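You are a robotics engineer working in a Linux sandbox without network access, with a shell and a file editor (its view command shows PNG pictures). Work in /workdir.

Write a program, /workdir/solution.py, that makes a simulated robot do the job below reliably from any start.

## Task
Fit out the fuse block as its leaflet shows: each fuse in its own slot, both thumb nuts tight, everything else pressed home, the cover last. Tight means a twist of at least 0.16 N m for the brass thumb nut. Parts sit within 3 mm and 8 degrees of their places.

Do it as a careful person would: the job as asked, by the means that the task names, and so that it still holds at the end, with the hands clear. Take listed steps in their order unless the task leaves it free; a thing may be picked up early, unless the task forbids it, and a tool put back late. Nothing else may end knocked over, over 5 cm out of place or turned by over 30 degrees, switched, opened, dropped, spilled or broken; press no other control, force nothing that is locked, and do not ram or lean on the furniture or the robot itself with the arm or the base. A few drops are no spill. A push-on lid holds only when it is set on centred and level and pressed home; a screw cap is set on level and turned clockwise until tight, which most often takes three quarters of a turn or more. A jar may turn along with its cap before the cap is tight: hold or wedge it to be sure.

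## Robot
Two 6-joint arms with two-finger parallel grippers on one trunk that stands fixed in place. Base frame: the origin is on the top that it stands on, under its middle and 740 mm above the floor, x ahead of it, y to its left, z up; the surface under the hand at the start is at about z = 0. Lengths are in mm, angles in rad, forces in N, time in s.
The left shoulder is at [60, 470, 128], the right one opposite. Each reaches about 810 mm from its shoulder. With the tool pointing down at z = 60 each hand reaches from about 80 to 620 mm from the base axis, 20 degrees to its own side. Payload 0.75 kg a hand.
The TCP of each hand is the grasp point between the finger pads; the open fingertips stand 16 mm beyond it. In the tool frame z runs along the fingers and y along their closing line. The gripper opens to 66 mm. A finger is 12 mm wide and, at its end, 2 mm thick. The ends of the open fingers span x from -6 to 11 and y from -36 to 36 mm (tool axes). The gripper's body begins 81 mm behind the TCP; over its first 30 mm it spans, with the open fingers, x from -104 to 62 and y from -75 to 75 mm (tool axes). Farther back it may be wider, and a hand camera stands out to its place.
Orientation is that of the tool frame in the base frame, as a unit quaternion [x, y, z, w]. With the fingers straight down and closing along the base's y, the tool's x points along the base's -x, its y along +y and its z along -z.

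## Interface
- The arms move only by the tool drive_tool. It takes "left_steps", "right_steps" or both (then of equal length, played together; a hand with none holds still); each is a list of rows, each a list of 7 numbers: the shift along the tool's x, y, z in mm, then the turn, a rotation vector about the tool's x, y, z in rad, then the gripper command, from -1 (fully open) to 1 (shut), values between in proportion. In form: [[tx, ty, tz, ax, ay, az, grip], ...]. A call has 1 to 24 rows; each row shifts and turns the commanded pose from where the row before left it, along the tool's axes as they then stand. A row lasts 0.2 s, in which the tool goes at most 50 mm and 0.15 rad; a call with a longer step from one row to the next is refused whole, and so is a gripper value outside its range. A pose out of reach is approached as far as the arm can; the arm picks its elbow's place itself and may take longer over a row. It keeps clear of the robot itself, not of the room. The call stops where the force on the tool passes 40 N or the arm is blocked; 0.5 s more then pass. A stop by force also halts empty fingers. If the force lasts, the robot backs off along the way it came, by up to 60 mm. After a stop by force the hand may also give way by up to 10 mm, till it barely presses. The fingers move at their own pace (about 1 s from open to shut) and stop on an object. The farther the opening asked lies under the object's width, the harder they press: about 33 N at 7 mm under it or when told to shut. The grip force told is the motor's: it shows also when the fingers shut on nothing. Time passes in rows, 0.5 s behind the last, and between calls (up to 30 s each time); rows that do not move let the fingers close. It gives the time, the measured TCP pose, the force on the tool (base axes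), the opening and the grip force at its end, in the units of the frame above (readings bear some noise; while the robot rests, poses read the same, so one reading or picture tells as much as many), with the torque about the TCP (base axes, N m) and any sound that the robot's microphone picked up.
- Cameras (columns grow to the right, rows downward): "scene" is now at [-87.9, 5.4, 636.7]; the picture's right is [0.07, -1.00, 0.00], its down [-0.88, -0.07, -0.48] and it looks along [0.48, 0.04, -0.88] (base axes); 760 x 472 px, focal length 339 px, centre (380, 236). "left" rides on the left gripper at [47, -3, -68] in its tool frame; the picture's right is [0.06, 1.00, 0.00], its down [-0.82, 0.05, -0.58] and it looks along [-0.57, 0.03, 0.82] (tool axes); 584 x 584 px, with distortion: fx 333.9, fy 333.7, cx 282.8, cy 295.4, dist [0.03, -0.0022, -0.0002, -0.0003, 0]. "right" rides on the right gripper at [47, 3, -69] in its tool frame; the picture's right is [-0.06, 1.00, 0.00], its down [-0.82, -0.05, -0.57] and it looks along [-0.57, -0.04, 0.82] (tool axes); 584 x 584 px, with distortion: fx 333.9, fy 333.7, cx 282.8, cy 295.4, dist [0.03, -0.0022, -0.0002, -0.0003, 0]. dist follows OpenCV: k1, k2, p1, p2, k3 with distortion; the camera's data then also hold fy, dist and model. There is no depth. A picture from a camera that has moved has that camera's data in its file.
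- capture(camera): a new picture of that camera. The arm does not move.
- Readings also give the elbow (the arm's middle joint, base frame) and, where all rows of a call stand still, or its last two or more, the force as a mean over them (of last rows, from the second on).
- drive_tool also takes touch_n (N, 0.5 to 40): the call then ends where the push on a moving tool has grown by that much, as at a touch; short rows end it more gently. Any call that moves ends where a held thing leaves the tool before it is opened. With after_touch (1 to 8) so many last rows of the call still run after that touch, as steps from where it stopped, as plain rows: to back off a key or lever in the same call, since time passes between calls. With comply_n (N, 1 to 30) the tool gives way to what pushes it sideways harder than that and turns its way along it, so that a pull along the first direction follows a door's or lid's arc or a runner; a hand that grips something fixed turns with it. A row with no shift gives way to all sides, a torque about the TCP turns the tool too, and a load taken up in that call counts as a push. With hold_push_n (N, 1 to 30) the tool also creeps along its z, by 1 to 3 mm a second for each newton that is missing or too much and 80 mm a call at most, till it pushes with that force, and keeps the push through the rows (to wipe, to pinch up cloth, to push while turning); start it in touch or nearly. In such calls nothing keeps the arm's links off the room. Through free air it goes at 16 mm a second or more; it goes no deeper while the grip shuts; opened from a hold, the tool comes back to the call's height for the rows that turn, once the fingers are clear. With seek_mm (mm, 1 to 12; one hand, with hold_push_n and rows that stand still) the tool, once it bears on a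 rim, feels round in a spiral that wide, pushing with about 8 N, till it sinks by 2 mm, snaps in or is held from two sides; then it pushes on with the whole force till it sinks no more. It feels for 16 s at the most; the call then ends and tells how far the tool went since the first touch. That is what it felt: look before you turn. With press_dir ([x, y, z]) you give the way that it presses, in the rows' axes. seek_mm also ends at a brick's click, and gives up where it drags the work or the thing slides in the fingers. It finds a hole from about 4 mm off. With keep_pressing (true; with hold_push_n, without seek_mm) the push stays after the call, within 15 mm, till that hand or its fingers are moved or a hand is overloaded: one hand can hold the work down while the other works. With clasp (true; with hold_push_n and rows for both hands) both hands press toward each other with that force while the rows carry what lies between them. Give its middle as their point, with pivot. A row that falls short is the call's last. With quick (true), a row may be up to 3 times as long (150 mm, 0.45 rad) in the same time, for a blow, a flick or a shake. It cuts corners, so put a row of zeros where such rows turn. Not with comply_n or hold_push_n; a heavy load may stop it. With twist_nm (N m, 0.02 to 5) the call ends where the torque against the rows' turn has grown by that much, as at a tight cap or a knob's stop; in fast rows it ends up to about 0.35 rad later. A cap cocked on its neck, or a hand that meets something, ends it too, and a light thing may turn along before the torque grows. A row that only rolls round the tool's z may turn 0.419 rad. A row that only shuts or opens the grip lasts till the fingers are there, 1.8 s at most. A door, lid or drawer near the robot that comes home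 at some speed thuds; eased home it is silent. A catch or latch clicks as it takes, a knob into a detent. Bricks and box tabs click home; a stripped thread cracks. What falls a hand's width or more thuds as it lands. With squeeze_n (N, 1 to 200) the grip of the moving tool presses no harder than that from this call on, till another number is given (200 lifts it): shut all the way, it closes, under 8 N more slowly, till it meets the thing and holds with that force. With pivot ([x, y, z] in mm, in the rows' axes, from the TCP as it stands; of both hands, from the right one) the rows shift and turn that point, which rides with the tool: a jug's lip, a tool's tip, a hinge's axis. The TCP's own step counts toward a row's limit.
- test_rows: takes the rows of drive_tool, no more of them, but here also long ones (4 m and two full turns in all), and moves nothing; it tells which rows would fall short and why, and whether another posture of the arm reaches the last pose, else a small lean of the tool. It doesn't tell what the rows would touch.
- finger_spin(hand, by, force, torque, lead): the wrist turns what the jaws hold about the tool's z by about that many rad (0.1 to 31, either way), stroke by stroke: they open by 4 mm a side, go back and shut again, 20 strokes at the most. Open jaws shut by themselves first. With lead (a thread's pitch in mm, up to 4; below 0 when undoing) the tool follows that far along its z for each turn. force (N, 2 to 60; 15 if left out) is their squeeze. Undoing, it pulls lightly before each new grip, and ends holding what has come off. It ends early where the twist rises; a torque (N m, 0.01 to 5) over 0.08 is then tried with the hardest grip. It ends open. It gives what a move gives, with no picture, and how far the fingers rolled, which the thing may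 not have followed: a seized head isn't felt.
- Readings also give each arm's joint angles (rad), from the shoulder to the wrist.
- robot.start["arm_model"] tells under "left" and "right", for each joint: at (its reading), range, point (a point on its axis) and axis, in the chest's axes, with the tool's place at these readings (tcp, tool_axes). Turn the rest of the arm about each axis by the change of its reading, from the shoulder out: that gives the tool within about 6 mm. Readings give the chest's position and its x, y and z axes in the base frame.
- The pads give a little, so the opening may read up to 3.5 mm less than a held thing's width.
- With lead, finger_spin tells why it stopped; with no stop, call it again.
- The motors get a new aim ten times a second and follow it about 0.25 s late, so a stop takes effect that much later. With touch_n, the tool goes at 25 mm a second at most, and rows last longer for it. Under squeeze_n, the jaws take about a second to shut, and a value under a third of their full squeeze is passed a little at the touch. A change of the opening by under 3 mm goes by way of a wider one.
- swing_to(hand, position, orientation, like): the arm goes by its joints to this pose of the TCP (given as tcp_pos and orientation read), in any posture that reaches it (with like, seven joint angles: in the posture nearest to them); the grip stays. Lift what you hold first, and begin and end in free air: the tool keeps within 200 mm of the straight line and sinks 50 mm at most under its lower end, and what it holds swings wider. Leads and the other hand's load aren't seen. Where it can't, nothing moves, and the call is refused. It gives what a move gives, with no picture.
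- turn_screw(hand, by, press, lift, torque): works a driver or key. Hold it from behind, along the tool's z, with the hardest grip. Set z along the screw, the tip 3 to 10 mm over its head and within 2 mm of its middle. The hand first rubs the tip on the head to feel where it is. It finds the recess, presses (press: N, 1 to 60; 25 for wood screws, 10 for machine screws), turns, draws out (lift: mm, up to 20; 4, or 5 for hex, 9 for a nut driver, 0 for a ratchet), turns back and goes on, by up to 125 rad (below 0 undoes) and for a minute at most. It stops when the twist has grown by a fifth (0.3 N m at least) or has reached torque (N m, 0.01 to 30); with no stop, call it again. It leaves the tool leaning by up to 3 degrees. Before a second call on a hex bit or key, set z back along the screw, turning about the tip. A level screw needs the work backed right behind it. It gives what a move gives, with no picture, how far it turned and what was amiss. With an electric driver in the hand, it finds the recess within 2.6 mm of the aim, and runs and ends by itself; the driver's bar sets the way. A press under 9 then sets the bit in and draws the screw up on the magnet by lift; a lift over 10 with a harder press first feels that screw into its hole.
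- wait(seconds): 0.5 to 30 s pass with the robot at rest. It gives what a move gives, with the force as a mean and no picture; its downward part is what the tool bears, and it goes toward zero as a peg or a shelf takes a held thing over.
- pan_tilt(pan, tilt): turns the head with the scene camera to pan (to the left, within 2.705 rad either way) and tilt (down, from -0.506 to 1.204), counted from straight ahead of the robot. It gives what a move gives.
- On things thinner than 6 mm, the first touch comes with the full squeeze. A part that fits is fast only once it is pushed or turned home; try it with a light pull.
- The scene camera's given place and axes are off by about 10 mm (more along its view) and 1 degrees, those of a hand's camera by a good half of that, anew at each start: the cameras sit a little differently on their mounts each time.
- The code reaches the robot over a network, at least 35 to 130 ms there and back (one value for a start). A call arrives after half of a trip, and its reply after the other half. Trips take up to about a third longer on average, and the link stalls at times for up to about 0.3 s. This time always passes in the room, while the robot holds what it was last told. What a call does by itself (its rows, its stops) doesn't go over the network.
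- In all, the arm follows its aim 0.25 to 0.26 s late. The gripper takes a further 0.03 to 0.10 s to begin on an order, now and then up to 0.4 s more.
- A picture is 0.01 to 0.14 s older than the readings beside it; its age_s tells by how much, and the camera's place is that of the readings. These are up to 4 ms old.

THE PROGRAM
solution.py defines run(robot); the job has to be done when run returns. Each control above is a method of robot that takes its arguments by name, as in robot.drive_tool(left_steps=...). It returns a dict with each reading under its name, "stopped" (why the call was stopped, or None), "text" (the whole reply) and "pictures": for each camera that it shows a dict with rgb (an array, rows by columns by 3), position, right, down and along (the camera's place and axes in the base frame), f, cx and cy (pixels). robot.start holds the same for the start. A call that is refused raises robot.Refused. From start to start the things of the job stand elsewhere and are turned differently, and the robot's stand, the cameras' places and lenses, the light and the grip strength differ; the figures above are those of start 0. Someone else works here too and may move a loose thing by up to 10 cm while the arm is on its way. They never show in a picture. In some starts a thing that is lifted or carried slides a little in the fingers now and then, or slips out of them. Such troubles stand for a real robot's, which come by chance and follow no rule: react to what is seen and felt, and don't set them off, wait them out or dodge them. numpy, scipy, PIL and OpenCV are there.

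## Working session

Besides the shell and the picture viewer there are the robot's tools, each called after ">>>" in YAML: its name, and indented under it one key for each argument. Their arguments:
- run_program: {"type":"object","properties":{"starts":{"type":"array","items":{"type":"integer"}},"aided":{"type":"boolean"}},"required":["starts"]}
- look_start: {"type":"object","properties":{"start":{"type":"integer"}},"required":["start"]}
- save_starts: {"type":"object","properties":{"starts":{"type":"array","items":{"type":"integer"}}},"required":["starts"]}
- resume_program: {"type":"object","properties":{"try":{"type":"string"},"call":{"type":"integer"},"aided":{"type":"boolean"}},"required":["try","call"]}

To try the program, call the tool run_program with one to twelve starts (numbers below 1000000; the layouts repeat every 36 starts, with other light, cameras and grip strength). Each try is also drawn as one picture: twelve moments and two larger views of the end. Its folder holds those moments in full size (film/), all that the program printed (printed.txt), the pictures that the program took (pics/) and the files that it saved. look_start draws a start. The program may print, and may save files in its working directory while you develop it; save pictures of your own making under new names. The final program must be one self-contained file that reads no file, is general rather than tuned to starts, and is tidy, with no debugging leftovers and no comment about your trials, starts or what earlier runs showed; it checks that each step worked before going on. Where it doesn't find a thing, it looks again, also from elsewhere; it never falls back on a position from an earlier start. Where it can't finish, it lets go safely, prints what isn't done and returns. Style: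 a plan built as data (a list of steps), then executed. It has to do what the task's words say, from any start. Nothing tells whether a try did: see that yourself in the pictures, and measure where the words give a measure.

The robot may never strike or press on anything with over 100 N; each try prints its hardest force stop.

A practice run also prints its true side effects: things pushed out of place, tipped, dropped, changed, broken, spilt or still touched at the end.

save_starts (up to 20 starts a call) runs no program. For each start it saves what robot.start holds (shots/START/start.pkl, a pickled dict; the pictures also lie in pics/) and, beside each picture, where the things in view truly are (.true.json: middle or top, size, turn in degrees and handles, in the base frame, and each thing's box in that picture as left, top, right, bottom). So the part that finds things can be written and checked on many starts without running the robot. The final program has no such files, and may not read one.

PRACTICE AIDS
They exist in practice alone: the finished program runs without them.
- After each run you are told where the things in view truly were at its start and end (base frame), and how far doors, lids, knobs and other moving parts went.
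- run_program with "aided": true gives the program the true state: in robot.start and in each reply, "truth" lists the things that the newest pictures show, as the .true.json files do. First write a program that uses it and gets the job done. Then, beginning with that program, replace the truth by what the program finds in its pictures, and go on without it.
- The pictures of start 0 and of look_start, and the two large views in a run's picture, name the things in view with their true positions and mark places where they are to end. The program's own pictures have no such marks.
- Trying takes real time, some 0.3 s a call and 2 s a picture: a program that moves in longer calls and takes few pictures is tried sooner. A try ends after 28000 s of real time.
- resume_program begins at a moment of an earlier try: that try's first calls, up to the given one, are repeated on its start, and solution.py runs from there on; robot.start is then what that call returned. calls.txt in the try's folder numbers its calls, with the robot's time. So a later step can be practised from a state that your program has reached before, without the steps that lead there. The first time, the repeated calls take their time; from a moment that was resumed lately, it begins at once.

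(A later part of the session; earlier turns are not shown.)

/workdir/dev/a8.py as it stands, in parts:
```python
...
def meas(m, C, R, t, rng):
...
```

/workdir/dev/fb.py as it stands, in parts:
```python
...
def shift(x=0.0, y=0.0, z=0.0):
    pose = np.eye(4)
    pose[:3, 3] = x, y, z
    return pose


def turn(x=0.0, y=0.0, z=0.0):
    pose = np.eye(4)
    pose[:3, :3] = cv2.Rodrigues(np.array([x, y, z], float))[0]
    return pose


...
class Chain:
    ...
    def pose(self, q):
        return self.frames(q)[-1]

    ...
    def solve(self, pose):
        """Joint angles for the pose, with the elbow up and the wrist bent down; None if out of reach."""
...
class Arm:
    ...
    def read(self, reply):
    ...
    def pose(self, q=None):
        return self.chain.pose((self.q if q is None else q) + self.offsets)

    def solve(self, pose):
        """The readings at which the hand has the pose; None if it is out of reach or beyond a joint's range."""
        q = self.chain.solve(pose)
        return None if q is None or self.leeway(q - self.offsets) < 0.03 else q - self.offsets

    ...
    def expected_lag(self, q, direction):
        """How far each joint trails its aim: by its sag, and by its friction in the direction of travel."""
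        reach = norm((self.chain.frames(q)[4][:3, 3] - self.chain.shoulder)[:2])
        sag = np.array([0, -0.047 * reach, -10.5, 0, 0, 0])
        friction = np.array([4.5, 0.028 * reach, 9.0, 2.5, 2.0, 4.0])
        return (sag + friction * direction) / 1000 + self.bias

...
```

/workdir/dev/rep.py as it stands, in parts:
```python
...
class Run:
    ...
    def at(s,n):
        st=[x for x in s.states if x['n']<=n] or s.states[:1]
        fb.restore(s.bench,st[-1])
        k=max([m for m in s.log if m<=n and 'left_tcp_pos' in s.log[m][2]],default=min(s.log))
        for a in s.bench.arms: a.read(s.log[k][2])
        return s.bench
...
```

View /workdir/runs/026_start3/film.png

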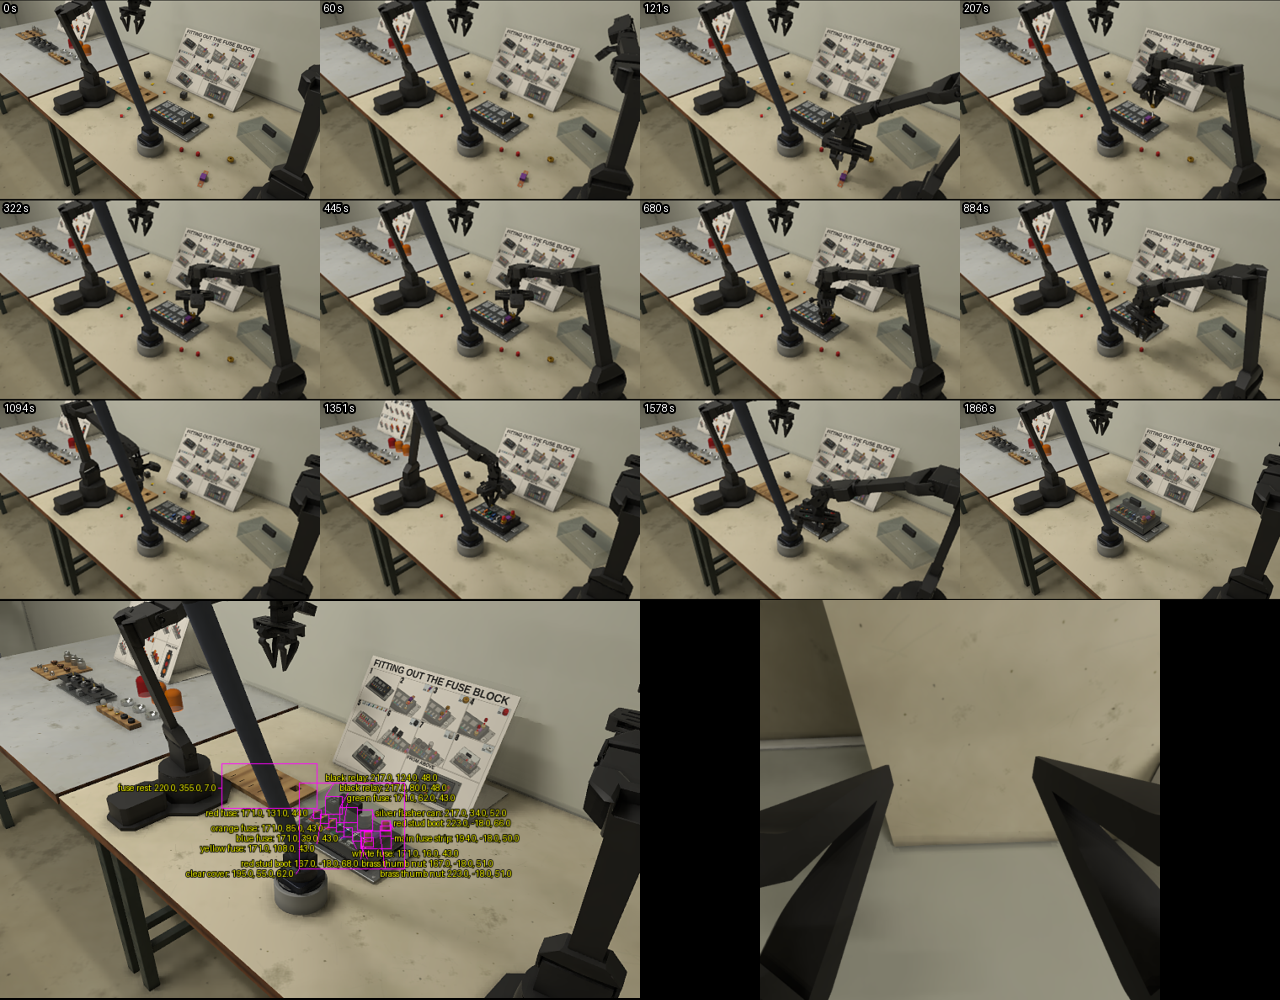

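```bash
cd /workdir; grep -v stroke runs/026_start3/out.txt | cut -c1-170 | sed -n '150,400p' | grep -v "truth\|level\|free \|plan \|look at"
```

```text
 616 1044.2 pick left [214.44 115.35  53.94] z [ 0.   -0.71 -0.71] x [ 0.   -0.71  0.71] 33 5.471 [0.96 0.05 2.41 1.51 0.4  1.1 ]
 620 1053.7 hover left [ 1.17 -0.45  0.  ] 0.08 0.705
 624 1059.2 down [ 0.57 -0.08  0.71]
 626 1060.9 shut [-2.8   5.18  3.71] 18.0 33.1
 630 1070.9 in hand -0.555 0.499
 630 1070.9 block here [1.01 0.43 0.13] [ 0.33 -0.22  0.13]
 630 1070.9 insert left [ 0.01 -0.71 -0.71] 6.12 [ 1.22  0.05  2.24  1.21  0.24 -1.53]
 633 1075.0    over [-0.38  0.89 10.88] [ 0.11  0.11 -0.13] [-0.2, 0.5, 0.5] 18.0 
 634 1076.3    6 [-0.72 -0.08  6.76] [0.13 0.04 0.26] [0.6, -1.7, 2.7] 18.0 
 635 1079.8    seek [-0.71  2.79 -0.79] [ 1.99  0.57 -0.22] [0.0, -0.9, 1.4] 18.0 snap
 638 1083.4 ===== green fuse at (-24, 7) cpu 57 real 1180 MB 275
 642 1090.8 pick left [111.42 264.38  17.5 ] z [ 0. -0. -1.] x [-0.37  0.93 -0.  ] 33 1.359 [ 1.34 -0.17  2.56 -0.03  0.74  0.11]
 645 1096.9 hover left [0.24 0.33 0.  ] 0.502 0.611
 649 1103.3 down [ 0.62 -1.2   1.28]
 651 1105.2 shut [ 1.03 -0.1   1.39] 17.7 33.2
 652 1106.8 put left [214.9   87.93  43.  ] 0.117
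 659 1116.7 pick left [214.39 113.16  53.94] z [-0.   -0.71 -0.71] x [-0.   -0.71  0.71] 33 5.455 [0.96 0.06 2.4  1.5  0.41 1.11]
 663 1126.5 hover left [ 1.12 -0.2   0.  ] 0.732 0.603
 667 1132.9 down [ 0.44 -1.09  0.86]
 669 1134.8 shut [-3.97  0.64  2.37] 17.7 33.1
 673 1144.8 in hand -0.366 0.532
 673 1144.8 block here [1.24 0.09 0.2 ] [ 0.27 -0.33  0.25]
 673 1144.8 insert left [ 0.01 -0.71 -0.71] 6.019 [ 1.19 -0.01  2.32  1.32  0.25 -1.66]
 676 1149.5    over [-0.75  0.6  12.95] [0.36 0.1  0.1 ] [0.0, -0.2, 0.0] 17.7 
 677 1151.1    6 [-0.41  0.46  7.07] [ 0.11  0.2  -0.29] [0.5, 2.0, 2.3] 17.7 
 678 1154.5    seek [-0.39  1.66  0.39] [ 2.87  0.36 -0.51] [-2.1, 6.9, 4.9] 17.7 snap
 681 1158.4 ===== orange fuse at (-24, 30) cpu 62 real 1264 MB 275
 685 1165.4 pick left [331.95 252.15  17.5 ] z [ 0. -0. -1.] x [-0.68  0.73 -0.  ] 33 0.17 [ 0.69  0.22  2.06 -0.03  0.85 -0.18]
 688 1170.8 hover left [ 0.99 -0.3   0.  ] 0.788 0.756
 692 1176.9 down [ 1.05 -1.51  1.51]
 695 1180.0 shut [ 1.33 -1.32  2.66] 18.0 32.7
 696 1181.6 put left [214.9   87.93  43.  ] 0.116
 703 1191.7 pick left [216.05 115.27  53.94] z [-0.   -0.71 -0.71] x [-0.   -0.71  0.71] 33 5.462 [0.96 0.06 2.4  1.5  0.41 1.1 ]
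 707 1200.7 hover left [ 1.45 -0.11  0.  ] 0.799 0.772
 711 1207.0 down [ 1.17 -1.    1.63]
 714 1210.2 shut [-4.61  2.85  2.06] 18.0 33.3
 718 1220.1 in hand 0.38 0.642
 718 1220.1 block here [1.02 0.03 0.05] [ 0.25 -0.31  0.12]
 718 1220.1 insert left [ 0.01 -0.71 -0.71] 5.928 [ 1.15 -0.07  2.39  1.35  0.27 -1.72]
 720 1223.0 STOP stopped in row 1 (left hand): the held thing left the tool; the commanded pose is now the measured one
 720 1223.0 SETBACK the left arm stopped in row 1 (left hand): the held thing left the tool
 726 1232.5 at seat [ 1.66 -1.36 -9.21] 0.261
 730 1240.2 pick left [161.9   79.61  57.44] z [ 0.   -0.26 -0.97] x [ 0.   -0.97  0.26] 33 5.901 [1.3  0.16 2.   0.07 0.72 2.75]
 734 1251.7 hover left [0.08 0.37 0.  ] 0.92 0.717
 738 1257.9 down [ 0.84 -1.14  1.17]
 740 1259.8 shut [-2.21  0.35  2.56] 18.0 33.1
 741 1261.4 put left [214.9   87.93  43.  ] 0.691
 749 1275.3 pick left [215.08 114.4   53.94] z [-0.   -0.71 -0.71] x [-0.   -0.71  0.71] 33 5.461 [0.96 0.06 2.4  1.5  0.41 1.1 ]
 753 1284.6 hover left [ 1.13 -0.72  0.  ] -0.201 0.749
 757 1290.6 down [ 0.5  -0.87  0.9 ]
 759 1292.3 shut [-2.96  4.09  3.6 ] 18.0 33.8
 763 1302.4 in hand -0.437 0.686
 763 1302.4 block here [0.98 0.54 0.13] [ 0.28 -0.29  0.16]
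 763 1302.4 insert left [ 0.01 -0.71 -0.71] 5.931 [ 1.15 -0.08  2.38  1.28  0.28 -1.64]
 766 1307.3    over [ 1.13  0.69 13.4 ] [ 0.1  -0.13  0.15] [-0.3, 0.3, 1.0] 18.0 
 767 1308.9    6 [-0.64  0.08  6.29] [ 0.25 -0.1   0.14] [-0.6, 2.4, 2.3] 18.0 
 768 1313.1    seek [-0.99  3.35 -0.86] [3.67 0.87 0.02] [-1.6, 2.8, 4.2] 18.0 snap
 771 1316.6 ===== yellow fuse at (-24, 53) cpu 70 real 1428 MB 275
 775 1323.8 pick left [348.59 354.71  18.09] z [-0.01  0.1  -0.99] x [-0.31  0.94  0.1 ] 33 0.293 [ 0.45  0.14  2.17 -0.15  0.87 -0.77]
 778 1332.0 hover left [ 0.07  0.06 -0.  ] 0.633 0.74
 782 1338.1 down [ 0.37 -0.55  1.64]
 785 1341.2 shut [0.84 6.24 1.84] 17.4 33.5
 786 1342.8 put left [214.9   87.93  43.  ] 0.417
 793 1353.3 pick left [215.28 113.57  53.94] z [ 0.01 -0.71 -0.71] x [ 0.01 -0.71  0.71] 33 5.762 [0.97 0.06 2.4  1.51 0.4  1.1 ]
 797 1362.5 hover left [1.05 0.14 0.  ] 0.79 0.753
 801 1368.7 down [ 0.51 -0.05  0.99]
 803 1370.4 shut [-2.66  2.93  3.78] 18.1 33.3
 807 1380.4 in hand -0.106 0.588
 807 1380.4 block here [1.01 0.37 0.06] [ 0.23 -0.24  0.19]
 807 1380.4 insert left [ 0.01 -0.71 -0.71] 6.007 [ 1.13 -0.14  2.46  1.32  0.3  -1.72]
 810 1385.1    over [-0.3   0.59 12.15] [-0.03  0.49 -0.32] [0.6, 0.1, 0.5] 18.0 
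 811 1386.7    6 [1.3  0.48 6.84] [ 0.01 -0.   -0.42] [-0.4, -0.7, 0.2] 18.0 
 812 1389.6    seek [-0.55  1.8  -0.58] [ 1.72  0.54 -0.54] [1.1, -1.5, 1.1] 18.0 snap
 815 1393.1 ===== red fuse at (-24, 76) cpu 76 real 1512 MB 275
 819 1400.3 pick left [ 50.65 241.47  17.5 ] z [ 0. -0. -1.] x [-0.81  0.59 -0.  ] 33 0.666 [ 1.63 -0.12  2.5  -0.03  0.75  0.95]
 822 1404.4 hover left [0.35 0.29 0.  ] -0.135 0.61
 826 1410.7 down [ 0.44 -0.34  0.33]
 828 1412.6 shut [-0.02  0.32  0.36] 17.8 33.2
 829 1414.2 put left [214.9   87.93  43.  ] 0.417
 836 1424.5 pick left [214.75 113.23  53.94] z [-0.01 -0.71 -0.71] x [-0.01 -0.71  0.71] 33 5.752 [0.96 0.06 2.39 1.49 0.41 1.11]
 840 1434.0 hover left [ 0.92 -0.57  0.  ] 0.582 0.657
 844 1440.3 down [ 0.35 -1.69  2.13]
 847 1443.2 shut [-4.29  3.77  2.11] 17.9 32.7
 851 1453.0 in hand -0.377 0.601
 851 1453.0 block here [ 1.36  0.19 -0.11] [ 0.25 -0.23  0.19]
 851 1453.0 insert left [ 0.01 -0.71 -0.71] 6.562 [ 1.06 -0.2   2.53  1.34  0.34 -1.76]
 854 1457.7    over [ 1.35  0.18 12.08] [ 0.03 -0.09 -0.13] [-0.2, -0.9, -0.1] 17.9 
 855 1459.2    6 [-0.14  0.25  7.5 ] [ 0.16 -0.11  0.25] [-0.4, 1.1, 1.4] 17.9 
 856 1463.5    seek [-0.69  1.54  1.01] [ 3.09  0.13 -0.27] [-1.6, 7.6, 6.7] 17.9 snap
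 859 1467.0 ===== relay at (22, 69) cpu 79 real 1597 MB 275
 873 1501.2 pick left [351.91 144.91  36.  ] z [-0. -0. -1.] x [ 0.97  0.25 -0.  ] 42 0.125 [ 0.86  0.42  1.66 -0.03  1.05 -2.08]
 877 1513.0 hover left [-1.12 -0.12  0.  ] 0.176 0.609
 880 1518.5 down [ 1.42 -1.02  1.75]
 883 1521.3 shut [-0.26 -1.39 -0.03] 26.8 33.6
 886 1528.4 in hand -0.159 0.557
 886 1528.4 block here [0.7  0.63 0.06] [ 0.06 -0.51  0.13]
 886 1528.4 insert left [ 0.  0. -1.] 0.129 [ 1.16  0.16  1.82 -0.04  1.12  1.12]
 888 1531.7    over [-0.03  1.01 15.7 ] [ 0.08 -0.03  0.13] [-0.1, 1.2, -0.3] 26.8 
 889 1533.3    9 [ 2.31  1.87 10.58] [ 0.32 -0.57  0.06] [0.3, -0.8, 1.2] 26.8 
 890 1544.8    seek [ 0.83  1.18 -2.05] [-0.75 -1.65 -0.48] [0.2, 1.1, 1.6] 26.9 snap
 893 1548.5 ===== relay at (22, 25) cpu 88 real 1692 MB 282
 944 1706.9 pick left [381.27 430.74  36.  ] z [ 0. -0. -1.] x [-0.96  0.28 -0.  ] 42 0.195 [ 0.14  0.11  2.14 -0.03  0.88 -0.2 ]
 947 1714.2 hover left [0.53 0.11 0.  ] 0.294 0.726
 951 1720.4 down [-0.35 -0.37  0.47]
 953 1722.3 shut [-1.95  0.54 -0.68] 27.0 32.9
 956 1728.0 in hand -0.32 0.329
 956 1728.0 block here [ 0.07  0.2  -0.29] [ 0.33  0.17 -0.05]
 956 1728.0 insert left [ 0. -0. -1.] 0.412 [ 1.21  0.27  1.64 -0.04  1.18 -0.4 ]
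 959 1732.7    over [-0.49  2.04 17.47] [0.52 0.16 0.1 ] [-0.3, 1.0, 0.0] 27.0 
 960 1734.4    9 [-1.17  1.86 11.76] [0.54 0.34 0.05] [-0.4, -0.4, 1.7] 27.0 
 961 1741.7    seek [-0.64  1.73 -2.31] [ 1.51  0.56 -0.  ] [-1.0, 0.2, -0.2] 27.0 snap
 964 1745.2 ===== flasher at (22, -21) cpu 123 real 1892 MB 292
 968 1751.3 pick left [115.58 177.    35.86] z [ 0. -0. -1.] x [-0.48  0.87 -0.  ] 43 0.24 [ 1.4   0.04  2.23 -0.03  0.86  0.29]
 971 1755.7 hover left [0.03 0.45 0.  ] 0.0 0.539
 975 1762.5 down [ 0.12 -1.88  2.01]
 978 1765.4 shut [ 0.96  0.68 -0.19] 27.6 32.5
 982 1775.2 blades [-1.92 -2.69 -1.01] -14.781 0.569
 984 1782.6 fell short left [ -0.43   2.24 -18.96   0.04   0.02  -0.  ] [ 1.25  0.44  1.42 -0.03  1.27 -0.11]
 986 1783.4 in hand 0.028 0.592
 986 1783.4 block here [-0.    0.46 -0.48] [ 0.26  0.15 -0.06]
 986 1783.4 insert left [ 0. -0. -1.] 0.433 [ 1.25  0.43  1.42 -0.04  1.27 -0.1 ]
 987 1785.3    over [ 0.17 -0.47 14.25] [0.2  0.13 0.4 ] [0.0, -0.8, 0.3] 27.5 
 988 1786.7    9 [0.33 0.4  9.9 ] [ 0.09 -0.06 -0.13] [-1.0, -0.2, 1.3] 27.5 
 989 1791.0    seek [-1.34  2.59 -5.52] [ 1.02  0.31 -0.49] [0.0, 0.0, 0.8] 27.6 snap
 992 1794.5 ===== cover at (0, 0) cpu 125 real 1931 MB 292
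 997 1804.7 pick right [ 311.63 -302.38   91.  ] z [ 0. -0. -1.] x [-0.94  0.34 -0.  ] 66.0 0.188 [ 0.59 -0.06  2.12 -0.02  1.1   0.9 ]
1000 1809.8 hover right [-0.8  -0.09  0.  ] 0.248 0.671
1004 1815.9 down [0.39 0.87 0.82]
1006 1818.2 shut [ 0.08 -1.04  0.72] 55.2 33.2
1009 1828.1 fell short right [ -1.85  -4.66 -17.91  -0.04   0.01   0.  ] [ 1.33  0.73  0.73 -0.02  1.69 -1.86]
1011 1829.0 in hand -0.003 0.516
1011 1829.0 block not sighted
1011 1829.0 insert right [-0. -0. -1.] 0.201 [ 1.33  0.73  0.72 -0.02  1.7  -1.86]
1012 1830.8    over [ 0.59  0.01 29.92] [ 0.02 -0.17 -0.07] [1.7, 6.1, -0.2] 55.2 
1013 1832.5    21 [-0.08 -0.16 19.89] [0.03 0.04 0.12] [-0.4, 3.0, 1.0] 55.2 
1014 1833.9    16 [-0.23  0.07 11.49] [0.05 0.06 0.14] [1.1, 5.8, 0.4] 55.2 
1015 1834.9    10 [-0.26  0.08  6.61] [0.05 0.08 0.13] [1.2, 5.0, -0.5] 55.2 
1016 1836.3    5 [-0.13  0.17  2.79] [0.03 0.04 0.21] [1.6, 5.6, -1.1] 55.2 
1017 1837.4    0 [-0.34 -0.14  2.11] [ 0.03 -0.15  0.11] [1.3, 3.3, 5.4] 55.2 
1019 1855.1    seek [0.38 0.08 0.83] [-0.97 -0.69 -0.62] [-0.6, -2.0, -2.3] 55.2 
1020 1856.1    press [ 0.47 -0.13 -0.76] [-0.85 -0.72 -0.61] [1.2, 0.6, 20.1] 55.2 
1021 1857.0    press [ 0.84  0.04 -1.58] [-0.62 -0.77 -0.62] [1.3, 3.0, 31.8] 55.3 snap
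1025 1866.0 END cpu 127 real 1985
```

```bash
cd /workdir; grep -h "HEARD\|STOP\|REFUSED\|SETBACK" runs/026_start*/out.txt | cut -c1-200; cd dev; python3 - <<'E'
from rep import *
for nm in ('026_start3','026_start2','026_start0'):
    r=Run(nm)
    for n,(name,kw,rep) in r.log.items():
        if 'pop' in str(rep.get('heard','')):
            for m in range(n-3,n+2):
                name,kw,rep=r.log[m]
                print(nm,m,name,{k:(np.round(v,2).tolist() if 'steps' in k else v) for k,v in kw.items() if k not in('like','orientation')}, rep.get('right_tcp_pos'),rep.get('right_opening'),rep.get('right_contact_force'),rep.get('heard'),rep.get('stopped'), [ (t['centre']) for t in rep.get('truth',[]) if 'boot' in t['name']])
E
```

```text
 517  923.8 HEARD pop
 597 1074.6 SETBACK the fingers do not get down beside the blue fuse
 612 1104.7 SETBACK the fingers stand 0.4 mm apart on the blue fuse
 618 1115.0 SETBACK no hand gets at the blue fuse
 623 1126.4 SETBACK no hand gets at the blue fuse
 628 1138.1 SETBACK no hand gets at the blue fuse
 633 1147.9 SETBACK no hand gets at the blue fuse
 638 1159.6 SETBACK no hand gets at the blue fuse
 512  878.4 HEARD pop
 542  928.3 HEARD pop
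 912 1648.1 REFUSED swing_to it found no way there; nothing moved
 915 1649.9 STOP stopped (left hand): the arm was blocked (hand on the robot's body); the commanded pose is now the measured one
 987 1805.3 SETBACK the fingers do not get down beside the flasher
 541  910.0 HEARD pop
 567  953.9 SETBACK the white fuse is not where it was seen
 720 1223.0 STOP stopped in row 1 (left hand): the held thing left the tool; the commanded pose is now the measured one
 720 1223.0 SETBACK the left arm stopped in row 1 (left hand): the held thing left the tool
026_start3 538 drive_tool {'right_steps': [[-0.85, 1.28, -7.76, -0.01, 0.0, 0.01, 1.0], [-0.07, -0.17, 1.51, -0.0, 0.0, -0.0, 1.0], [-0.07, -0.18, 1.5, -0.0, 0.0, -0.0, 1.0], [-0.08, -0.19, 1.5, -0.0, 0.0, -0.0, 1.0]]} [171.6, -20.4, 81.3] 13.8 [0.5, 2.0, 0.7] None None [[223.0, -18.0, 66.0], [167.0, -18.0, 68.0]]
026_start3 539 drive_tool {'right_steps': [[1.83, -0.57, 5.81, 0.01, -0.01, -0.01, 1.0], [-0.12, -0.17, 1.48, 0.0, 0.0, 0.0, 1.0], [-0.12, -0.18, 1.48, 0.0, 0.0, 0.0, 1.0]]} [171.7, -20.3, 80.8] 13.8 [-0.5, 0.6, 9.1] None None [[223.0, -18.0, 66.0], [167.0, -18.0, 67.0]]
026_start3 540 drive_tool {'right_steps': [[0.0, 0.0, 0.0, 0.0, 0.0, 0.0, 1.0], [0.0, 0.0, 0.0, 0.0, 0.0, 0.0, 1.0]], 'hold_push_n': 15, 'seek_mm': 4, 'press_dir': [0.002082373718473972, -0.0024226653332629837, 0.9999948971931705]} [171.1, -20.6, 79.8] 13.8 [1.0, -0.3, -3.3] snap stopped in row 2 (right hand): it sank and bears again, or is held from two sides; the commanded pose is now the measured one [[223.0, -18.0, 66.0], [167.0, -18.0, 66.0]]
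026_start3 541 drive_tool {'right_steps': [[0.1, 3.66, -12.99, -0.03, 0.0, -0.0, 1.0], [0.0, 0.0, 0.0, 0.0, 0.0, 0.0, 1.0]]} [171.4, -20.3, 82.7] 13.8 [-0.1, 0.1, -1.8] pop None [[223.0, -18.0, 66.0], [167.0, -18.0, 69.0]]
026_start3 542 drive_tool {'right_steps': [[0.0, 0.0, 0.0, 0.0, 0.0, 0.0, 0.3]]} [171.7, -19.8, 83.1] 22.8 [-0.5, 0.3, -1.3] None None [[223.0, -18.0, 66.0], [167.0, -18.0, 68.0]]
026_start2 509 drive_tool {'right_steps': [[0.12, 2.78, -2.24, -0.01, 0.01, 0.0, 1.0], [-0.36, 0.33, 1.18, 0.0, -0.0, 0.0, 1.0], [-0.36, 0.33, 1.18, 0.0, -0.0, 0.0, 1.0]]} [320.6, -116.4, 85.3] 13.5 [-1.7, 0.0, 3.6] None None [[323.0, -118.0, 68.0], [279.0, -199.0, 7.0]]
026_start2 510 drive_tool {'right_steps': [[-0.51, -2.53, 1.01, 0.0, -0.0, -0.01, 1.0], [-0.39, 0.03, 1.4, 0.0, -0.0, 0.0, 1.0], [-0.39, 0.02, 1.4, 0.0, -0.0, 0.0, 1.0], [-0.4, 0.02, 1.4, 0.0, -0.0, 0.0, 1.0]]} [320.7, -116.3, 85.0] 13.5 [-2.0, -1.9, 9.4] None None [[323.0, -118.0, 67.0], [279.0, -199.0, 7.0]]
026_start2 511 drive_tool {'right_steps': [[0.0, 0.0, 0.0, 0.0, 0.0, 0.0, 1.0], [0.0, 0.0, 0.0, 0.0, 0.0, 0.0, 1.0]], 'hold_push_n': 15, 'seek_mm': 4, 'press_dir': [-0.003590212953280902, -0.006757179407470635, 0.9999707250201901]} [320.3, -116.7, 84.1] 13.5 [0.9, 2.3, -2.3] snap stopped in row 2 (right hand): it sank and bears again, or is held from two sides; the commanded pose is now the measured one [[323.0, -118.0, 66.0], [279.0, -199.0, 7.0]]
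026_start2 512 drive_tool {'right_steps': [[2.68, 3.62, -11.1, -0.03, 0.01, -0.0, 1.0], [0.0, 0.0, 0.0, 0.0, 0.0, 0.0, 1.0]]} [320.8, -116.5, 86.6] 13.5 [-0.1, -0.4, -1.2] pop None [[323.0, -118.0, 69.0], [279.0, -199.0, 7.0]]
026_start2 513 drive_tool {'right_steps': [[0.0, 0.0, 0.0, 0.0, 0.0, 0.0, 0.3]]} [320.8, -115.7, 86.7] 22.8 [-0.4, 0.1, -1.8] None None [[323.0, -118.0, 68.0], [279.0, -199.0, 7.0]]
026_start2 539 drive_tool {'right_steps': [[-1.27, 1.61, -2.48, 0.0, -0.01, -0.0, 1.0], [0.66, -0.19, 2.61, 0.0, 0.01, -0.0, 1.0], [0.66, -0.19, 2.61, 0.0, 0.01, -0.0, 1.0]]} [264.6, -108.0, 99.6] 13.7 [0.2, 0.7, 1.0] None None [[323.0, -118.0, 68.0], [268.0, -117.0, 82.0]]
026_start2 540 drive_tool {'right_steps': [[-0.27, 1.54, -1.08, -0.0, -0.01, -0.0, 1.0], [0.16, -0.02, 1.9, -0.0, 0.0, 0.0, 1.0], [0.17, -0.02, 1.9, -0.0, 0.0, 0.0, 1.0], [0.17, -0.02, 1.9, -0.0, 0.0, 0.0, 1.0], [0.18, -0.02, 1.9, -0.0, 0.0, 0.0, 1.0], [0.18, -0.03, 1.9, -0.0, 0.0, 0.0, 1.0], [0.19, -0.03, 1.89, -0.0, 0.0, 0.0, 1.0]]} [263.9, -107.5, 91.9] 13.7 [-0.5, -1.8, 3.5] None None [[323.0, -118.0, 68.0], [267.0, -117.0, 75.0]]
026_start2 541 drive_tool {'right_steps': [[0.0, 0.0, 0.0, 0.0, 0.0, 0.0, 1.0], [0.0, 0.0, 0.0, 0.0, 0.0, 0.0, 1.0]], 'hold_push_n': 15, 'seek_mm': 4, 'press_dir': [-0.0014814836093427514, 0.0023061349384914842, 0.9999962434669246]} [263.5, -108.3, 83.8] 13.7 [0.2, -0.9, -2.7] snap stopped in row 2 (right hand): it sank and bears again, or is held from two sides; the commanded pose is now the measured one [[323.0, -118.0, 68.0], [267.0, -118.0, 66.0]]
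026_start2 542 drive_tool {'right_steps': [[-1.57, 0.21, -4.34, -0.0, -0.01, -0.0, 1.0], [0.0, 0.0, 0.0, 0.0, 0.0, 0.0, 1.0]]} [263.3, -108.9, 84.9] 13.7 [0.5, -0.7, 2.4] pop None [[323.0, -118.0, 68.0], [267.0, -118.0, 68.0]]
026_start2 543 drive_tool {'right_steps': [[0.0, 0.0, 0.0, 0.0, 0.0, 0.0, 0.3]]} [263.4, -108.9, 85.1] 22.6 [-0.4, -0.1, 0.1] None None [[323.0, -118.0, 68.0], [267.0, -118.0, 68.0]]
026_start0 514 drive_tool {'right_steps': [[0.01, 0.06, -0.25, -0.0, -0.0, -0.0, 1.0], [-0.03, -0.05, 1.5, 0.0, 0.0, 0.0, 1.0], [-0.04, -0.05, 1.5, 0.0, 0.0, 0.0, 1.0]]} [272.5, -69.2, 79.9] 13.5 [-0.9, -0.5, 3.0] None None [[273.0, -69.0, 68.0], [203.0, -182.0, 7.0]]
026_start0 515 drive_tool {'right_steps': [[1.24, 2.06, -2.03, -0.01, 0.01, -0.0, 1.0], [-0.03, -0.03, 1.13, 0.0, -0.0, 0.0, 1.0], [-0.04, -0.03, 1.13, 0.0, -0.0, 0.0, 1.0]]} [272.6, -68.5, 79.8] 13.5 [-1.4, -2.1, 3.8] None None [[273.0, -68.0, 68.0], [203.0, -182.0, 7.0]]
026_start0 516 drive_tool {'right_steps': [[0.0, 0.0, 0.0, 0.0, 0.0, 0.0, 1.0], [0.0, 0.0, 0.0, 0.0, 0.0, 0.0, 1.0]], 'hold_push_n': 15, 'seek_mm': 4, 'press_dir': [-0.0034178326547601445, -0.008346393012920379, 0.9999593272446722]} [272.3, -69.2, 78.9] 13.5 [0.0, 0.8, -3.7] snap stopped in row 2 (right hand): it sank and bears again, or is held from two sides; the commanded pose is now the measured one [[273.0, -68.0, 66.0], [203.0, -182.0, 7.0]]
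026_start0 517 drive_tool {'right_steps': [[2.28, 3.41, -12.47, -0.03, 0.02, 0.0, 1.0], [0.0, 0.0, 0.0, 0.0, 0.0, 0.0, 1.0]]} [272.3, -68.5, 82.4] 13.5 [-0.5, -0.3, -1.0] pop None [[273.0, -68.0, 70.0], [203.0, -182.0, 7.0]]
026_start0 518 drive_tool {'right_steps': [[0.0, 0.0, 0.0, 0.0, 0.0, 0.0, 0.3]]} [272.8, -67.9, 83.1] 22.4 [1.2, 1.0, -0.9] None None [[273.0, -68.0, 68.0], [203.0, -182.0, 7.0]]
```

```bash
cd /workdir/dev; cat > f1.py <<'E'
from rep import *
import sys
r=Run(sys.argv[1]); b=r.at(50)
cmd={}; since={}
lo,hi=int(sys.argv[2]),int(sys.argv[3])
for n,(name,kw,rep) in r.log.items():
    if 'left_tcp_pos' not in rep: continue
    for a in b.arms:
        a.read(rep); s=a.side; meas=a.chain.pose(a.q); act=None
        if name=='swing_to' and kw['hand']==s:
            p=shift(*kw['position']); p[:3,:3]=Rotation.from_quat(kw['orientation']).as_matrix(); cmd[s]=p; since[s]='swing'; act='swing'
        if name=='drive_tool' and s+'_steps' in kw and s in cmd:
            for row in kw[s+'_steps']: cmd[s]=cmd[s]@shift(*row[:3])@turn(*row[3:6])
            act='drive%d'%len(kw[s+'_steps'])+''.join(' '+k for k in kw if k in('seek_mm','twist_nm','squeeze_n'))
            if rep['stopped']: cmd[s]=meas; since[s]=rep['stopped'][30:60]; act+=' STOP'
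        if act and lo<=n<=hi:
            qa=a.chain.solve(cmd[s]); a.bias=np.zeros(6)
            print(n,s[0],act.ljust(26),'z',round(meas[2,3],1),'cmd-meas',(cmd[s]-meas)[:3,3].round(1),'lag',((qa-a.q)*1000).round(0),'exp',(a.expected_lag(a.q,0)*1000).round(0)[1:3],rep[s+'_contact_force'])
E
python3 f1.py 026_start3 58 100; python3 f1.py 026_start3 255 300
```

```text
58 r drive5                     z 56.4 cmd-meas [-0.3  6.8  8. ] lag [ -1. -18. -15.  -2.  -0.   1.] exp [-12. -10.] [-0.2, -0.1, -2.2]
59 r drive24                    z 251.2 cmd-meas [2.6 1.  6.7] lag [ -4.  -5. -18.   1.  -0. -16.] exp [-13. -10.] [-1.9, -1.7, -0.9]
60 r drive23                    z 107.5 cmd-meas [0.1 1.7 7.7] lag [ -0.  -5. -18.   3.  16.  -3.] exp [-22. -10.] [-0.2, 0.2, 0.1]
62 r drive6                     z 89.9 cmd-meas [-0.9  0.4  5.3] lag [ -0. -10.  -2.   6.   5.  -7.] exp [-22. -10.] [0.3, 1.1, 0.8]
63 r drive2                     z 90.3 cmd-meas [ 2.2  3.  14.1] lag [ -4. -23. -11.   3.   2.  -2.] exp [-22. -10.] [-0.3, -1.7, -1.1]
64 r drive2                     z 90.6 cmd-meas [-0.7  3.5 13.8] lag [  3. -24.  -9.   1.   1.  -1.] exp [-22. -10.] [0.7, 1.5, -0.7]
65 r drive6                     z 88.2 cmd-meas [ 0.7  0.2 -1.7] lag [-1.  2.  3. -2. -7.  0.] exp [-22. -10.] [-0.2, -0.1, 13.8]
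66 r drive2 seek_mm STOP        z 62.2 cmd-meas [0. 0. 0.] lag [ 0. -0.  0.  0.  0.  0.] exp [-22. -10.] [-0.4, -0.1, -0.7]
67 r drive10                    z 114.5 cmd-meas [2.6 1.2 9.9] lag [ -6. -16.  -7.   3.   1.  -6.] exp [-22. -10.] [0.0, -0.4, -1.2]
68 r drive3                     z 114.7 cmd-meas [0.7 0.1 0.5] lag [-1.  0. -2. -1.  1. -2.] exp [-22. -10.] [0.7, 0.9, -0.7]
70 r drive7                     z 101.6 cmd-meas [ 1.4 -2.5 -6.4] lag [-5.  9.  7.  2. -1. -4.] exp [-22. -10.] [-0.9, 1.1, 0.8]
71 r drive5                     z 97.6 cmd-meas [-0.4 -1.8 -6. ] lag [-1.  9.  6.  1.  0. -0.] exp [-22. -10.] [-0.1, 1.2, -0.1]
72 r drive4                     z 95.0 cmd-meas [-0.3 -2.1 -6.1] lag [-1. 12.  2. -0.  6.  0.] exp [-22. -10.] [0.4, 0.4, 0.4]
73 r drive8                     z 89.5 cmd-meas [ -0.4  -2.4 -11.6] lag [-1. 19.  9.  2. -5.  1.] exp [-22. -10.] [-0.7, -1.0, 6.4]
74 r drive2 seek_mm STOP        z 62.1 cmd-meas [0. 0. 0.] lag [ 0. -0.  0.  0.  0.  0.] exp [-22. -10.] [0.1, 0.0, 0.6]
75 r drive2                     z 62.2 cmd-meas [0.6 1.8 4.9] lag [-0. -7. -6.  1.  2. -0.] exp [-22. -10.] [0.0, 0.2, -1.0]
76 r drive1                     z 62.3 cmd-meas [0.5 1.6 4.8] lag [ 0. -7. -6. -1.  3.  0.] exp [-22. -10.] [0.6, 1.4, -1.1]
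77 r drive5                     z 106.0 cmd-meas [ 1.7  3.2 10.4] lag [ -1. -10. -19.  -2.   9.   2.] exp [-22. -10.] [0.4, 1.0, -1.2]
78 r drive24                    z 146.0 cmd-meas [ 1.2 -1.  -6.7] lag [  0.   5.  13. -10. -13.   5.] exp [-23. -10.] [-0.1, 1.0, 0.3]
79 r drive3                     z 109.0 cmd-meas [ 0.1 -0.9 -4.2] lag [ 1.  6.  4. -6. -1. -0.] exp [-23. -10.] [0.2, 0.7, 0.6]
80 r swing                      z 97.9 cmd-meas [0.4 1.9 6.9] lag [  1. -10.  -3.   0.  -4.  -0.] exp [-23. -10.] [-0.4, -1.0, 0.4]
82 r drive15                    z 96.3 cmd-meas [1.  2.8 9.5] lag [  0. -17.  -0.   2. -12.  -8.] exp [-26. -10.] [-1.7, -4.0, -0.4]
84 r drive1                     z 96.4 cmd-meas [0.8 2.5 9.4] lag [  1. -18.   1.   1. -12.  -3.] exp [-26. -10.] [-1.6, -2.7, 0.6]
85 r drive16                    z 58.9 cmd-meas [-0.4  1.4  4.1] lag [ 1. -6. -4.  2.  2. -9.] exp [-24. -10.] [0.5, 0.4, 1.4]
87 r drive7                     z 34.7 cmd-meas [-0.6  0.9  4.5] lag [  2. -11.   3.   1.  -2.  -8.] exp [-24. -10.] [0.4, 0.8, 0.4]
88 r drive2                     z 30.4 cmd-meas [ 3.   2.1 15.6] lag [ -3. -25. -11.  -0.  11.  -4.] exp [-24. -10.] [1.6, 2.5, -0.5]
89 r drive3                     z 36.9 cmd-meas [ 2.2  5.9 15.7] lag [  3. -25.  -9.  -1.  -6.   4.] exp [-24. -10.] [-0.4, -1.5, -0.2]
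90 r drive6                     z 19.3 cmd-meas [ 2.7 -0.9  4.3] lag [ -6. -10.   3.   1.  -3.   7.] exp [-24. -10.] [0.3, 0.6, 0.7]
91 r drive1 squeeze_n           z 18.9 cmd-meas [ 2.6 -0.6  4.7] lag [ -6. -11.   2.   3.  -2.   6.] exp [-24. -10.] [-0.4, 0.1, 3.5]
92 r drive1                     z 18.9 cmd-meas [ 2.6 -0.6  4.7] lag [ -6. -11.   2.   3.  -2.   6.] exp [-24. -10.] [-0.1, -0.3, 4.7]
93 r drive5                     z 54.2 cmd-meas [ 3.3  4.4 24.6] lag [ -1. -39. -16.   1.   7.  -2.] exp [-24. -10.] [0.9, 1.4, -2.0]
94 r drive12                    z 106.0 cmd-meas [-1.9  0.6 11. ] lag [  3. -25.   4.   2.  -2.   7.] exp [-23. -10.] [-0.5, 2.0, -0.2]
96 r drive5                     z 91.7 cmd-meas [-2.6  1.7  5.1] lag [ 6. -6. -7.  2.  7. 10.] exp [-23. -10.] [0.0, 1.4, 1.3]
97 r drive6                     z 83.6 cmd-meas [-1.6  1.7  4.3] lag [ 4. -7. -3.  0.  0.  6.] exp [-23. -10.] [-0.1, -0.3, 0.3]
98 r drive4                     z 78.5 cmd-meas [0.4 1.  4.7] lag [-0. -6. -6.  0.  5.  2.] exp [-23. -10.] [1.2, 0.8, 0.8]
99 r drive4                     z 74.2 cmd-meas [0.5 1.8 4.3] lag [ 0. -3. -9.  0.  5.  2.] exp [-23. -10.] [-0.3, 0.2, -0.3]
100 r drive4                     z 69.7 cmd-meas [0.5 1.4 4.1] lag [ 0. -6. -4. -1. -0.  3.] exp [-23. -10.] [-0.9, -1.9, 6.6]
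255 r drive6 twist_nm            z 63.0 cmd-meas [-0.3 -5.5 -8. ] lag [-3.  8. 14.  0.  2. 25.] exp [-23. -10.] [1.6, 4.1, 0.0]
256 r drive1                     z 63.3 cmd-meas [-2.9 -6.4 -8.2] lag [-1.  8. 15.  5.  9. 21.] exp [-23. -10.] [1.2, 2.4, 0.4]
257 r drive4                     z 61.3 cmd-meas [-1.2 -3.8 -6.3] lag [-0.  5. 15. -1. -4. -4.] exp [-23. -10.] [1.2, 3.6, 0.6]
258 r drive1 squeeze_n           z 61.6 cmd-meas [-1.3 -3.6 -6.6] lag [ 0.  4. 16.  0. -6. 11.] exp [-23. -10.] [1.0, 1.6, 3.8]
259 r drive6 twist_nm STOP       z 61.5 cmd-meas [0. 0. 0.] lag [ 0.  0. -0.  0.  0.  0.] exp [-23. -10.] [0.0, -0.2, 0.2]
260 r drive1                     z 61.4 cmd-meas [0.3 1.2 0.1] lag [ 0.  1. -2.  1. -3.  8.] exp [-23. -10.] [-0.6, -2.0, -0.3]
261 r drive2                     z 61.7 cmd-meas [-0.5 -0.4 -0.2] lag [0. 0. 0. 1. 3. 4.] exp [-23. -10.] [1.4, 1.9, -1.6]
262 r drive20                    z 82.6 cmd-meas [0.4 3.  8.5] lag [  2. -11. -11.  -1.   2.  23.] exp [-23. -10.] [0.8, 0.4, -1.1]
263 r drive6                     z 61.9 cmd-meas [-2.1 -2.  -7.1] lag [ 2. 13.  3.  2.  3. 19.] exp [-23. -10.] [-0.6, 0.2, 0.2]
264 r drive1 squeeze_n           z 61.7 cmd-meas [-1.4 -3.1 -6.9] lag [ 1. 13.  3. -2.  8. 19.] exp [-23. -10.] [0.1, 2.1, 1.4]
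265 r drive24 twist_nm STOP      z 61.7 cmd-meas [0. 0. 0.] lag [0. 0. 0. 0. 0. 0.] exp [-23. -10.] [-0.7, 0.4, 2.9]
266 r drive1                     z 61.7 cmd-meas [-0.5 -0.6 -0. ] lag [-1. -0.  0.  3.  3.  2.] exp [-23. -10.] [0.5, 1.8, 0.4]
267 r drive1                     z 61.7 cmd-meas [-0.4 -0.3 -0. ] lag [-1.  0. -1.  4.  3. -3.] exp [-23. -10.] [0.0, -0.4, 1.1]
268 r drive1 squeeze_n           z 61.4 cmd-meas [-0.4  0.1  0.3] lag [ 1. -1. -0. -1.  0.  6.] exp [-23. -10.] [-0.6, -0.4, 0.7]
269 r drive24 twist_nm STOP      z 61.4 cmd-meas [0. 0. 0.] lag [ 0.  0. -0. -0.  0.  0.] exp [-23. -10.] [0.0, 0.0, 2.5]
270 r drive1                     z 61.6 cmd-meas [ 0.7  1.1 -0.2] lag [-1.  1. -1.  0. -5.  5.] exp [-23. -10.] [-1.2, -2.0, -1.7]
271 r drive1                     z 61.5 cmd-meas [ 0.8 -0.3 -0.1] lag [-1. -0.  0. -3. -1.  6.] exp [-23. -10.] [-0.4, -0.4, 0.2]
272 r drive5                     z 99.0 cmd-meas [ 0.3  2.6 11.3] lag [  2. -18.  -9.  -2.   2.  18.] exp [-23. -10.] [0.7, -0.3, -2.5]
273 r drive24                    z 119.7 cmd-meas [ 0.2 -1.8 -2.6] lag [  5.   2.   7. -14.  -3.  36.] exp [-11. -10.] [-0.5, 2.0, 0.6]
274 r drive3                     z 102.6 cmd-meas [-0.8 -2.6 -4.8] lag [  4.   9.   6. -10.   2.  19.] exp [-11. -10.] [0.8, -0.5, 1.8]
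276 r drive15                    z 98.5 cmd-meas [-0.1  2.3 -0.4] lag [  7.  12. -11.  -5.   6.  16.] exp [-13. -10.] [-0.9, -1.1, -0.3]
278 r drive1                     z 98.7 cmd-meas [-0.6  1.5 -0.7] lag [ 7. 10. -8. -4.  6. 25.] exp [-13. -10.] [-0.4, -0.6, 0.2]
279 r drive9                     z 55.8 cmd-meas [-2.  -2.   0.2] lag [ 7. -5.  4. -5.  7. 31.] exp [-12. -10.] [1.4, 1.8, -0.7]
281 r drive6                     z 42.9 cmd-meas [-3.7 -2.8 -5. ] lag [13. 15.  5. -7.  3. 28.] exp [-12. -10.] [0.6, 0.0, 1.2]
282 r drive4                     z 40.6 cmd-meas [-4.4 -2.9 -4.7] lag [17. 10.  9. -9. -1. 29.] exp [-12. -10.] [0.5, -0.4, 1.2]
283 r drive3                     z 38.4 cmd-meas [-3.9 -3.3 -4.5] lag [12. 11.  8. -4.  2. 26.] exp [-12. -10.] [0.6, 0.1, 1.2]
284 r drive6                     z 22.8 cmd-meas [-3.3 -3.5 -5.1] lag [ 8. 13.  9. -2. -3. 23.] exp [-12. -10.] [-0.3, 0.2, 1.0]
285 r drive3                     z 21.3 cmd-meas [-3.3 -4.3 -4.6] lag [ 8. 11. 10. -4.  1. 22.] exp [-12. -10.] [0.8, -0.9, 1.8]
286 r drive1 squeeze_n           z 20.8 cmd-meas [-2.7 -3.5 -4.1] lag [ 7.  9. 10. -4. -3. 22.] exp [-12. -10.] [-1.6, -0.6, 3.5]
287 r drive1                     z 20.8 cmd-meas [-2.8 -3.5 -4.1] lag [ 7.  9. 10. -4. -3. 22.] exp [-12. -10.] [-0.1, -0.3, 3.6]
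288 r drive5                     z 56.3 cmd-meas [-0.4  2.6  4.1] lag [ 10.  -6. -11.  -7.  11.  28.] exp [-12. -10.] [0.6, 0.1, -1.7]
289 r drive22                    z 121.6 cmd-meas [-0.  -0.4 -5.7] lag [-0. 13. -1. -0.  2.  8.] exp [-22. -10.] [1.0, 1.0, 1.4]
290 r swing                      z 112.1 cmd-meas [-0.3  0.7  3.8] lag [-0. -7. -3.  3.  1.  2.] exp [-22. -10.] [-0.4, 0.5, 1.4]
292 r drive6                     z 92.9 cmd-meas [-1.5  0.7  3.2] lag [  2. -10.   4.   3.  -6.  -1.] exp [-22. -10.] [0.6, -0.2, 1.0]
293 r drive2                     z 92.0 cmd-meas [1.8 1.2 9.5] lag [ -3. -22.   3.  -2.  -8.  -1.] exp [-22. -10.] [-0.3, 3.3, 0.0]
294 r drive2                     z 91.8 cmd-meas [-1.1  2.4 12.2] lag [  4. -22.  -7.  -1.   3.  -2.] exp [-22. -10.] [1.2, 1.6, 0.3]
295 r drive6                     z 83.9 cmd-meas [0.8 0.3 2.4] lag [-3. -3. -4.  2.  4. -2.] exp [-22. -10.] [-0.4, 3.1, 1.9]
296 r drive5                     z 77.4 cmd-meas [-3.2  1.2  4.2] lag [ 6. -6. -4.  4.  6. -2.] exp [-22. -10.] [1.3, 1.6, 2.2]
297 r drive4                     z 74.3 cmd-meas [-3.3  3.9  5.1] lag [ 6. -8. -5.  7. -6. -3.] exp [-22. -10.] [0.4, 0.2, 1.1]
298 r drive5                     z 71.0 cmd-meas [-4.   0.7  1.2] lag [ 6. -8.  8.  7. -9. -4.] exp [-22. -10.] [1.5, -3.7, 6.1]
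299 r drive2 seek_mm             z 68.0 cmd-meas [-3.4  0.8  4.2] lag [ -2.  -8.  -3.  24.   5. -31.] exp [-22. -10.] [6.2, 1.8, 8.4]
300 r swing                      z 68.0 cmd-meas [ 0.9  4.2 13.1] lag [  0. -22. -10.  -1.  -0.   0.] exp [-22. -10.] [-0.4, -0.1, -1.9]
```

```bash
cd /workdir; grep stroke runs/026_start3/out.txt | cut -c1-110 | awk 'NR<=4 || (NR>=33 && NR<=46) || NR>=74'; grep -n "" runs/026_start2/out.txt | sed -n '/ 89[0-9] /,/ 99[0-9] /p' | cut -c1-220 | head -50
```

```text
 112  231.4 stroke 20 89.474 [ 1.  -1.3 -0.7] 22.3 0.06 False 
 116  237.5 stroke 20 89.531 [ 1.12 -1.17  2.52] 22.0 0.09 False 
 124  249.8 stroke 20 89.612 [ 1.06 -1.38  2.11] 22.0 0.03 False 
 128  255.9 stroke 20 89.366 [ 1.13 -0.59  2.21] 22.4 0.04 False 
 333  597.5 stroke 20 89.42 [0.56 0.52 2.48] 22.2 0.06 False 
 339  606.8 stroke 20 89.31 [ 0.32  0.07 -0.32] 21.9 0.03 False 
 347  620.6 stroke 20 89.31 [0.69 1.36 2.27] 22.2 0.03 False 
 353  630.5 stroke 20 89.764 [0.83 0.54 1.47] 22.2 -0.01 False 
 362  644.0 stroke 20 89.394 [0.76 1.01 1.77] 21.9 0.01 False 
 368  653.2 stroke 20 89.319 [0.66 0.02 0.29] 22.0 0.04 False 
 375  663.4 stroke 20 89.216 [0.77 0.45 0.67] 22.0 0.02 False 
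 386  680.2 stroke 20 89.427 [ 0.63 -0.51 -0.51] 22.1 0.08 False 
 390  685.9 stroke 20 89.175 [0.78 1.   2.48] 21.9 0.03 False 
 396  694.9 stroke 20 89.523 [0.75 0.04 1.19] 22.4 -0.01 False 
 405  708.0 stroke 20 89.443 [0.75 0.59 1.38] 22.0 0.04 False 
 411  717.2 stroke 20 89.059 [0.71 0.23 0.89] 21.8 0.04 False 
 421  732.8 stroke 20 89.395 [0.57 0.51 1.19] 22.2 0.04 False 
 429  745.1 stroke 20 89.214 [0.74 0.76 2.46] 22.0 0.02 False 
118: 489  841.7 ===== stud boot at (28, -73) cpu 40 real 894 MB 271
119: 489  841.7 look at stud boot [ 324. -518.    0.] 0.8089915
120: 493  850.5 level stud boot [ 323.37 -517.57   -1.41] 0.764
121: 493  850.5 plan stud boot 7 1.643
122: 493  850.5 pick right [ 326.52 -516.98   21.  ] z [ 0.  0. -1.] x [-0.98 -0.18 -0.  ] 29 0.331 [-0.19 -0.02  2.35  0.08  0.78 -0.34]
123: 496  855.5 hover right [-0.41  0.09  0.  ] 0.0 0.644
124: 500  861.9 down [ 0.54  3.18 -0.13]
125: 502  863.6 shut [ 0.28 -2.02 -0.61] 13.5 33.4
126: 504  869.4 fell short right [ -4.41  -6.18 -18.54  -0.04   0.02  -0.01] [0.9  0.3  1.57 0.08 1.23 2.  ]
127: 506  870.2 in hand 1.221 0.468
128: 506  870.2    truth red stud boot [ 3.2   5.24 -1.76] 1 -90.0
129: 506  870.2 block not sighted
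130: 506  870.2 insert right [ 0. -0. -1.] 1.313 [0.9  0.29 1.56 0.08 1.24 2.  ]
131: 507  872.0    over [ 0.24 -0.51 15.88] [-0.12  0.18  0.13] [0.1, 0.0, 1.0] 13.5 
132: 508  873.8    6 [ 0.59 -0.58  5.12] [-0.12  0.09  0.27] [0.3, 0.6, -0.3] 13.5 
133: 509  875.0    3 [-0.1  -0.88  4.24] [-0.15  0.27  0.3 ] [-1.7, 0.0, 3.6] 13.5 
134: 510  876.3    0 [-0.25 -0.95  3.92] [-0.21  0.39  0.14] [-2.0, -1.9, 9.4] 13.5 
135: 511  877.5    seek [ 0.32 -0.78  3.03] [-0.16  0.29  0.15] [0.9, 2.3, -2.3] 13.5 snap
136: 512  878.4 HEARD pop
137: 514  880.9 ===== stud boot at (-28, -73) cpu 41 real 942 MB 271
138: 514  880.9 look at stud boot [378. 404.   0.] 0.7876814
139: 519  889.1 level stud boot [380.38 403.13  -2.09] 0.387
140: 519  889.1 free [370.77 403.3   10.13] [ 0.44  0.8  -0.4 ] 0.605
141: 519  889.1 look at stud boot [ 278. -204.    0.] 0.75493366
142: 524  899.3 level stud boot [ 274.76 -201.76   -0.51] 0.71
143: 524  899.3 plan stud boot 7 1.78
144: 524  899.3 pick right [ 274.76 -198.56   21.  ] z [-0.  0. -1.] x [ 0. -1. -0.] 29 0.471 [ 0.88  0.19  2.07  0.08  0.86 -0.65]
145: 527  905.8 hover right [-0.28 -0.46  0.  ] 0.0 0.667
146: 531  912.1 down [1.3  1.58 1.39]
147: 533  914.0 shut [0.98 0.59 1.1 ] 13.7 33.4
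148: 536  918.4 in hand 0.635 0.535
149: 536  918.4    truth red stud boot [ 3.54  3.92 -0.57] 2 -89.0
150: 536  918.4 block not sighted
151: 536  918.4 insert right [ 0.  0. -1.] 1.309 [1.02 0.19 1.68 0.08 1.19 0.02]
152: 539  923.3    over [ 0.89  1.03 16.77] [ 0.71 -0.12 -0.08] [0.2, 0.7, 1.0] 13.7 
153: 540  925.2    6 [0.04 0.74 9.23] [-0.08 -0.13 -0.03] [-0.5, -1.8, 3.5] 13.7 
154: 541  927.3    seek [ 0.01 -0.22  1.19] [-0.14 -0.19 -0.01] [0.2, -0.9, -2.7] 13.7 snap
155: 542  928.3 HEARD pop
156: 544  930.8 ===== white fuse at (-24, -39) cpu 43 real 1002 MB 271
157: 544  930.8 look at white fuse [220. 386.   0.] 0.77913
158: 549  939.2 level white fuse [227.57 396.26   3.48] 0.672
159: 549  939.2 plan white fuse 7 19.272
160: 549  939.2 pick left [222.01 389.29  17.44] z [-0.16 -0.2  -0.97] x [-0.6  -0.76  0.26] 33 3.006 [ 0.18 -0.2   2.61  0.34  0.91  0.91]
161: 552  947.0 hover left [0.05 0.52 0.  ] -0.087 0.663
162: 556  952.8 down [-1.19 -2.01  1.41]
163: 558  954.5 shut [-3.05  0.25  2.54] 18.0 32.8
164: 559  956.0 put left [314.83  11.73  43.  ] 0.759
165: 566  967.6 level white fuse [310.6   10.67  43.57] 0.759
166: 566  967.6 plan white fuse 17 12.483
167: 566  967.6 pick right [311.54 -16.62  53.94] z [-0.02  0.71 -0.71] x [-0.02  0.71  0.71] 33 5.6 [0.86 0.39 1.85 1.21 0.52 1.54]
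```

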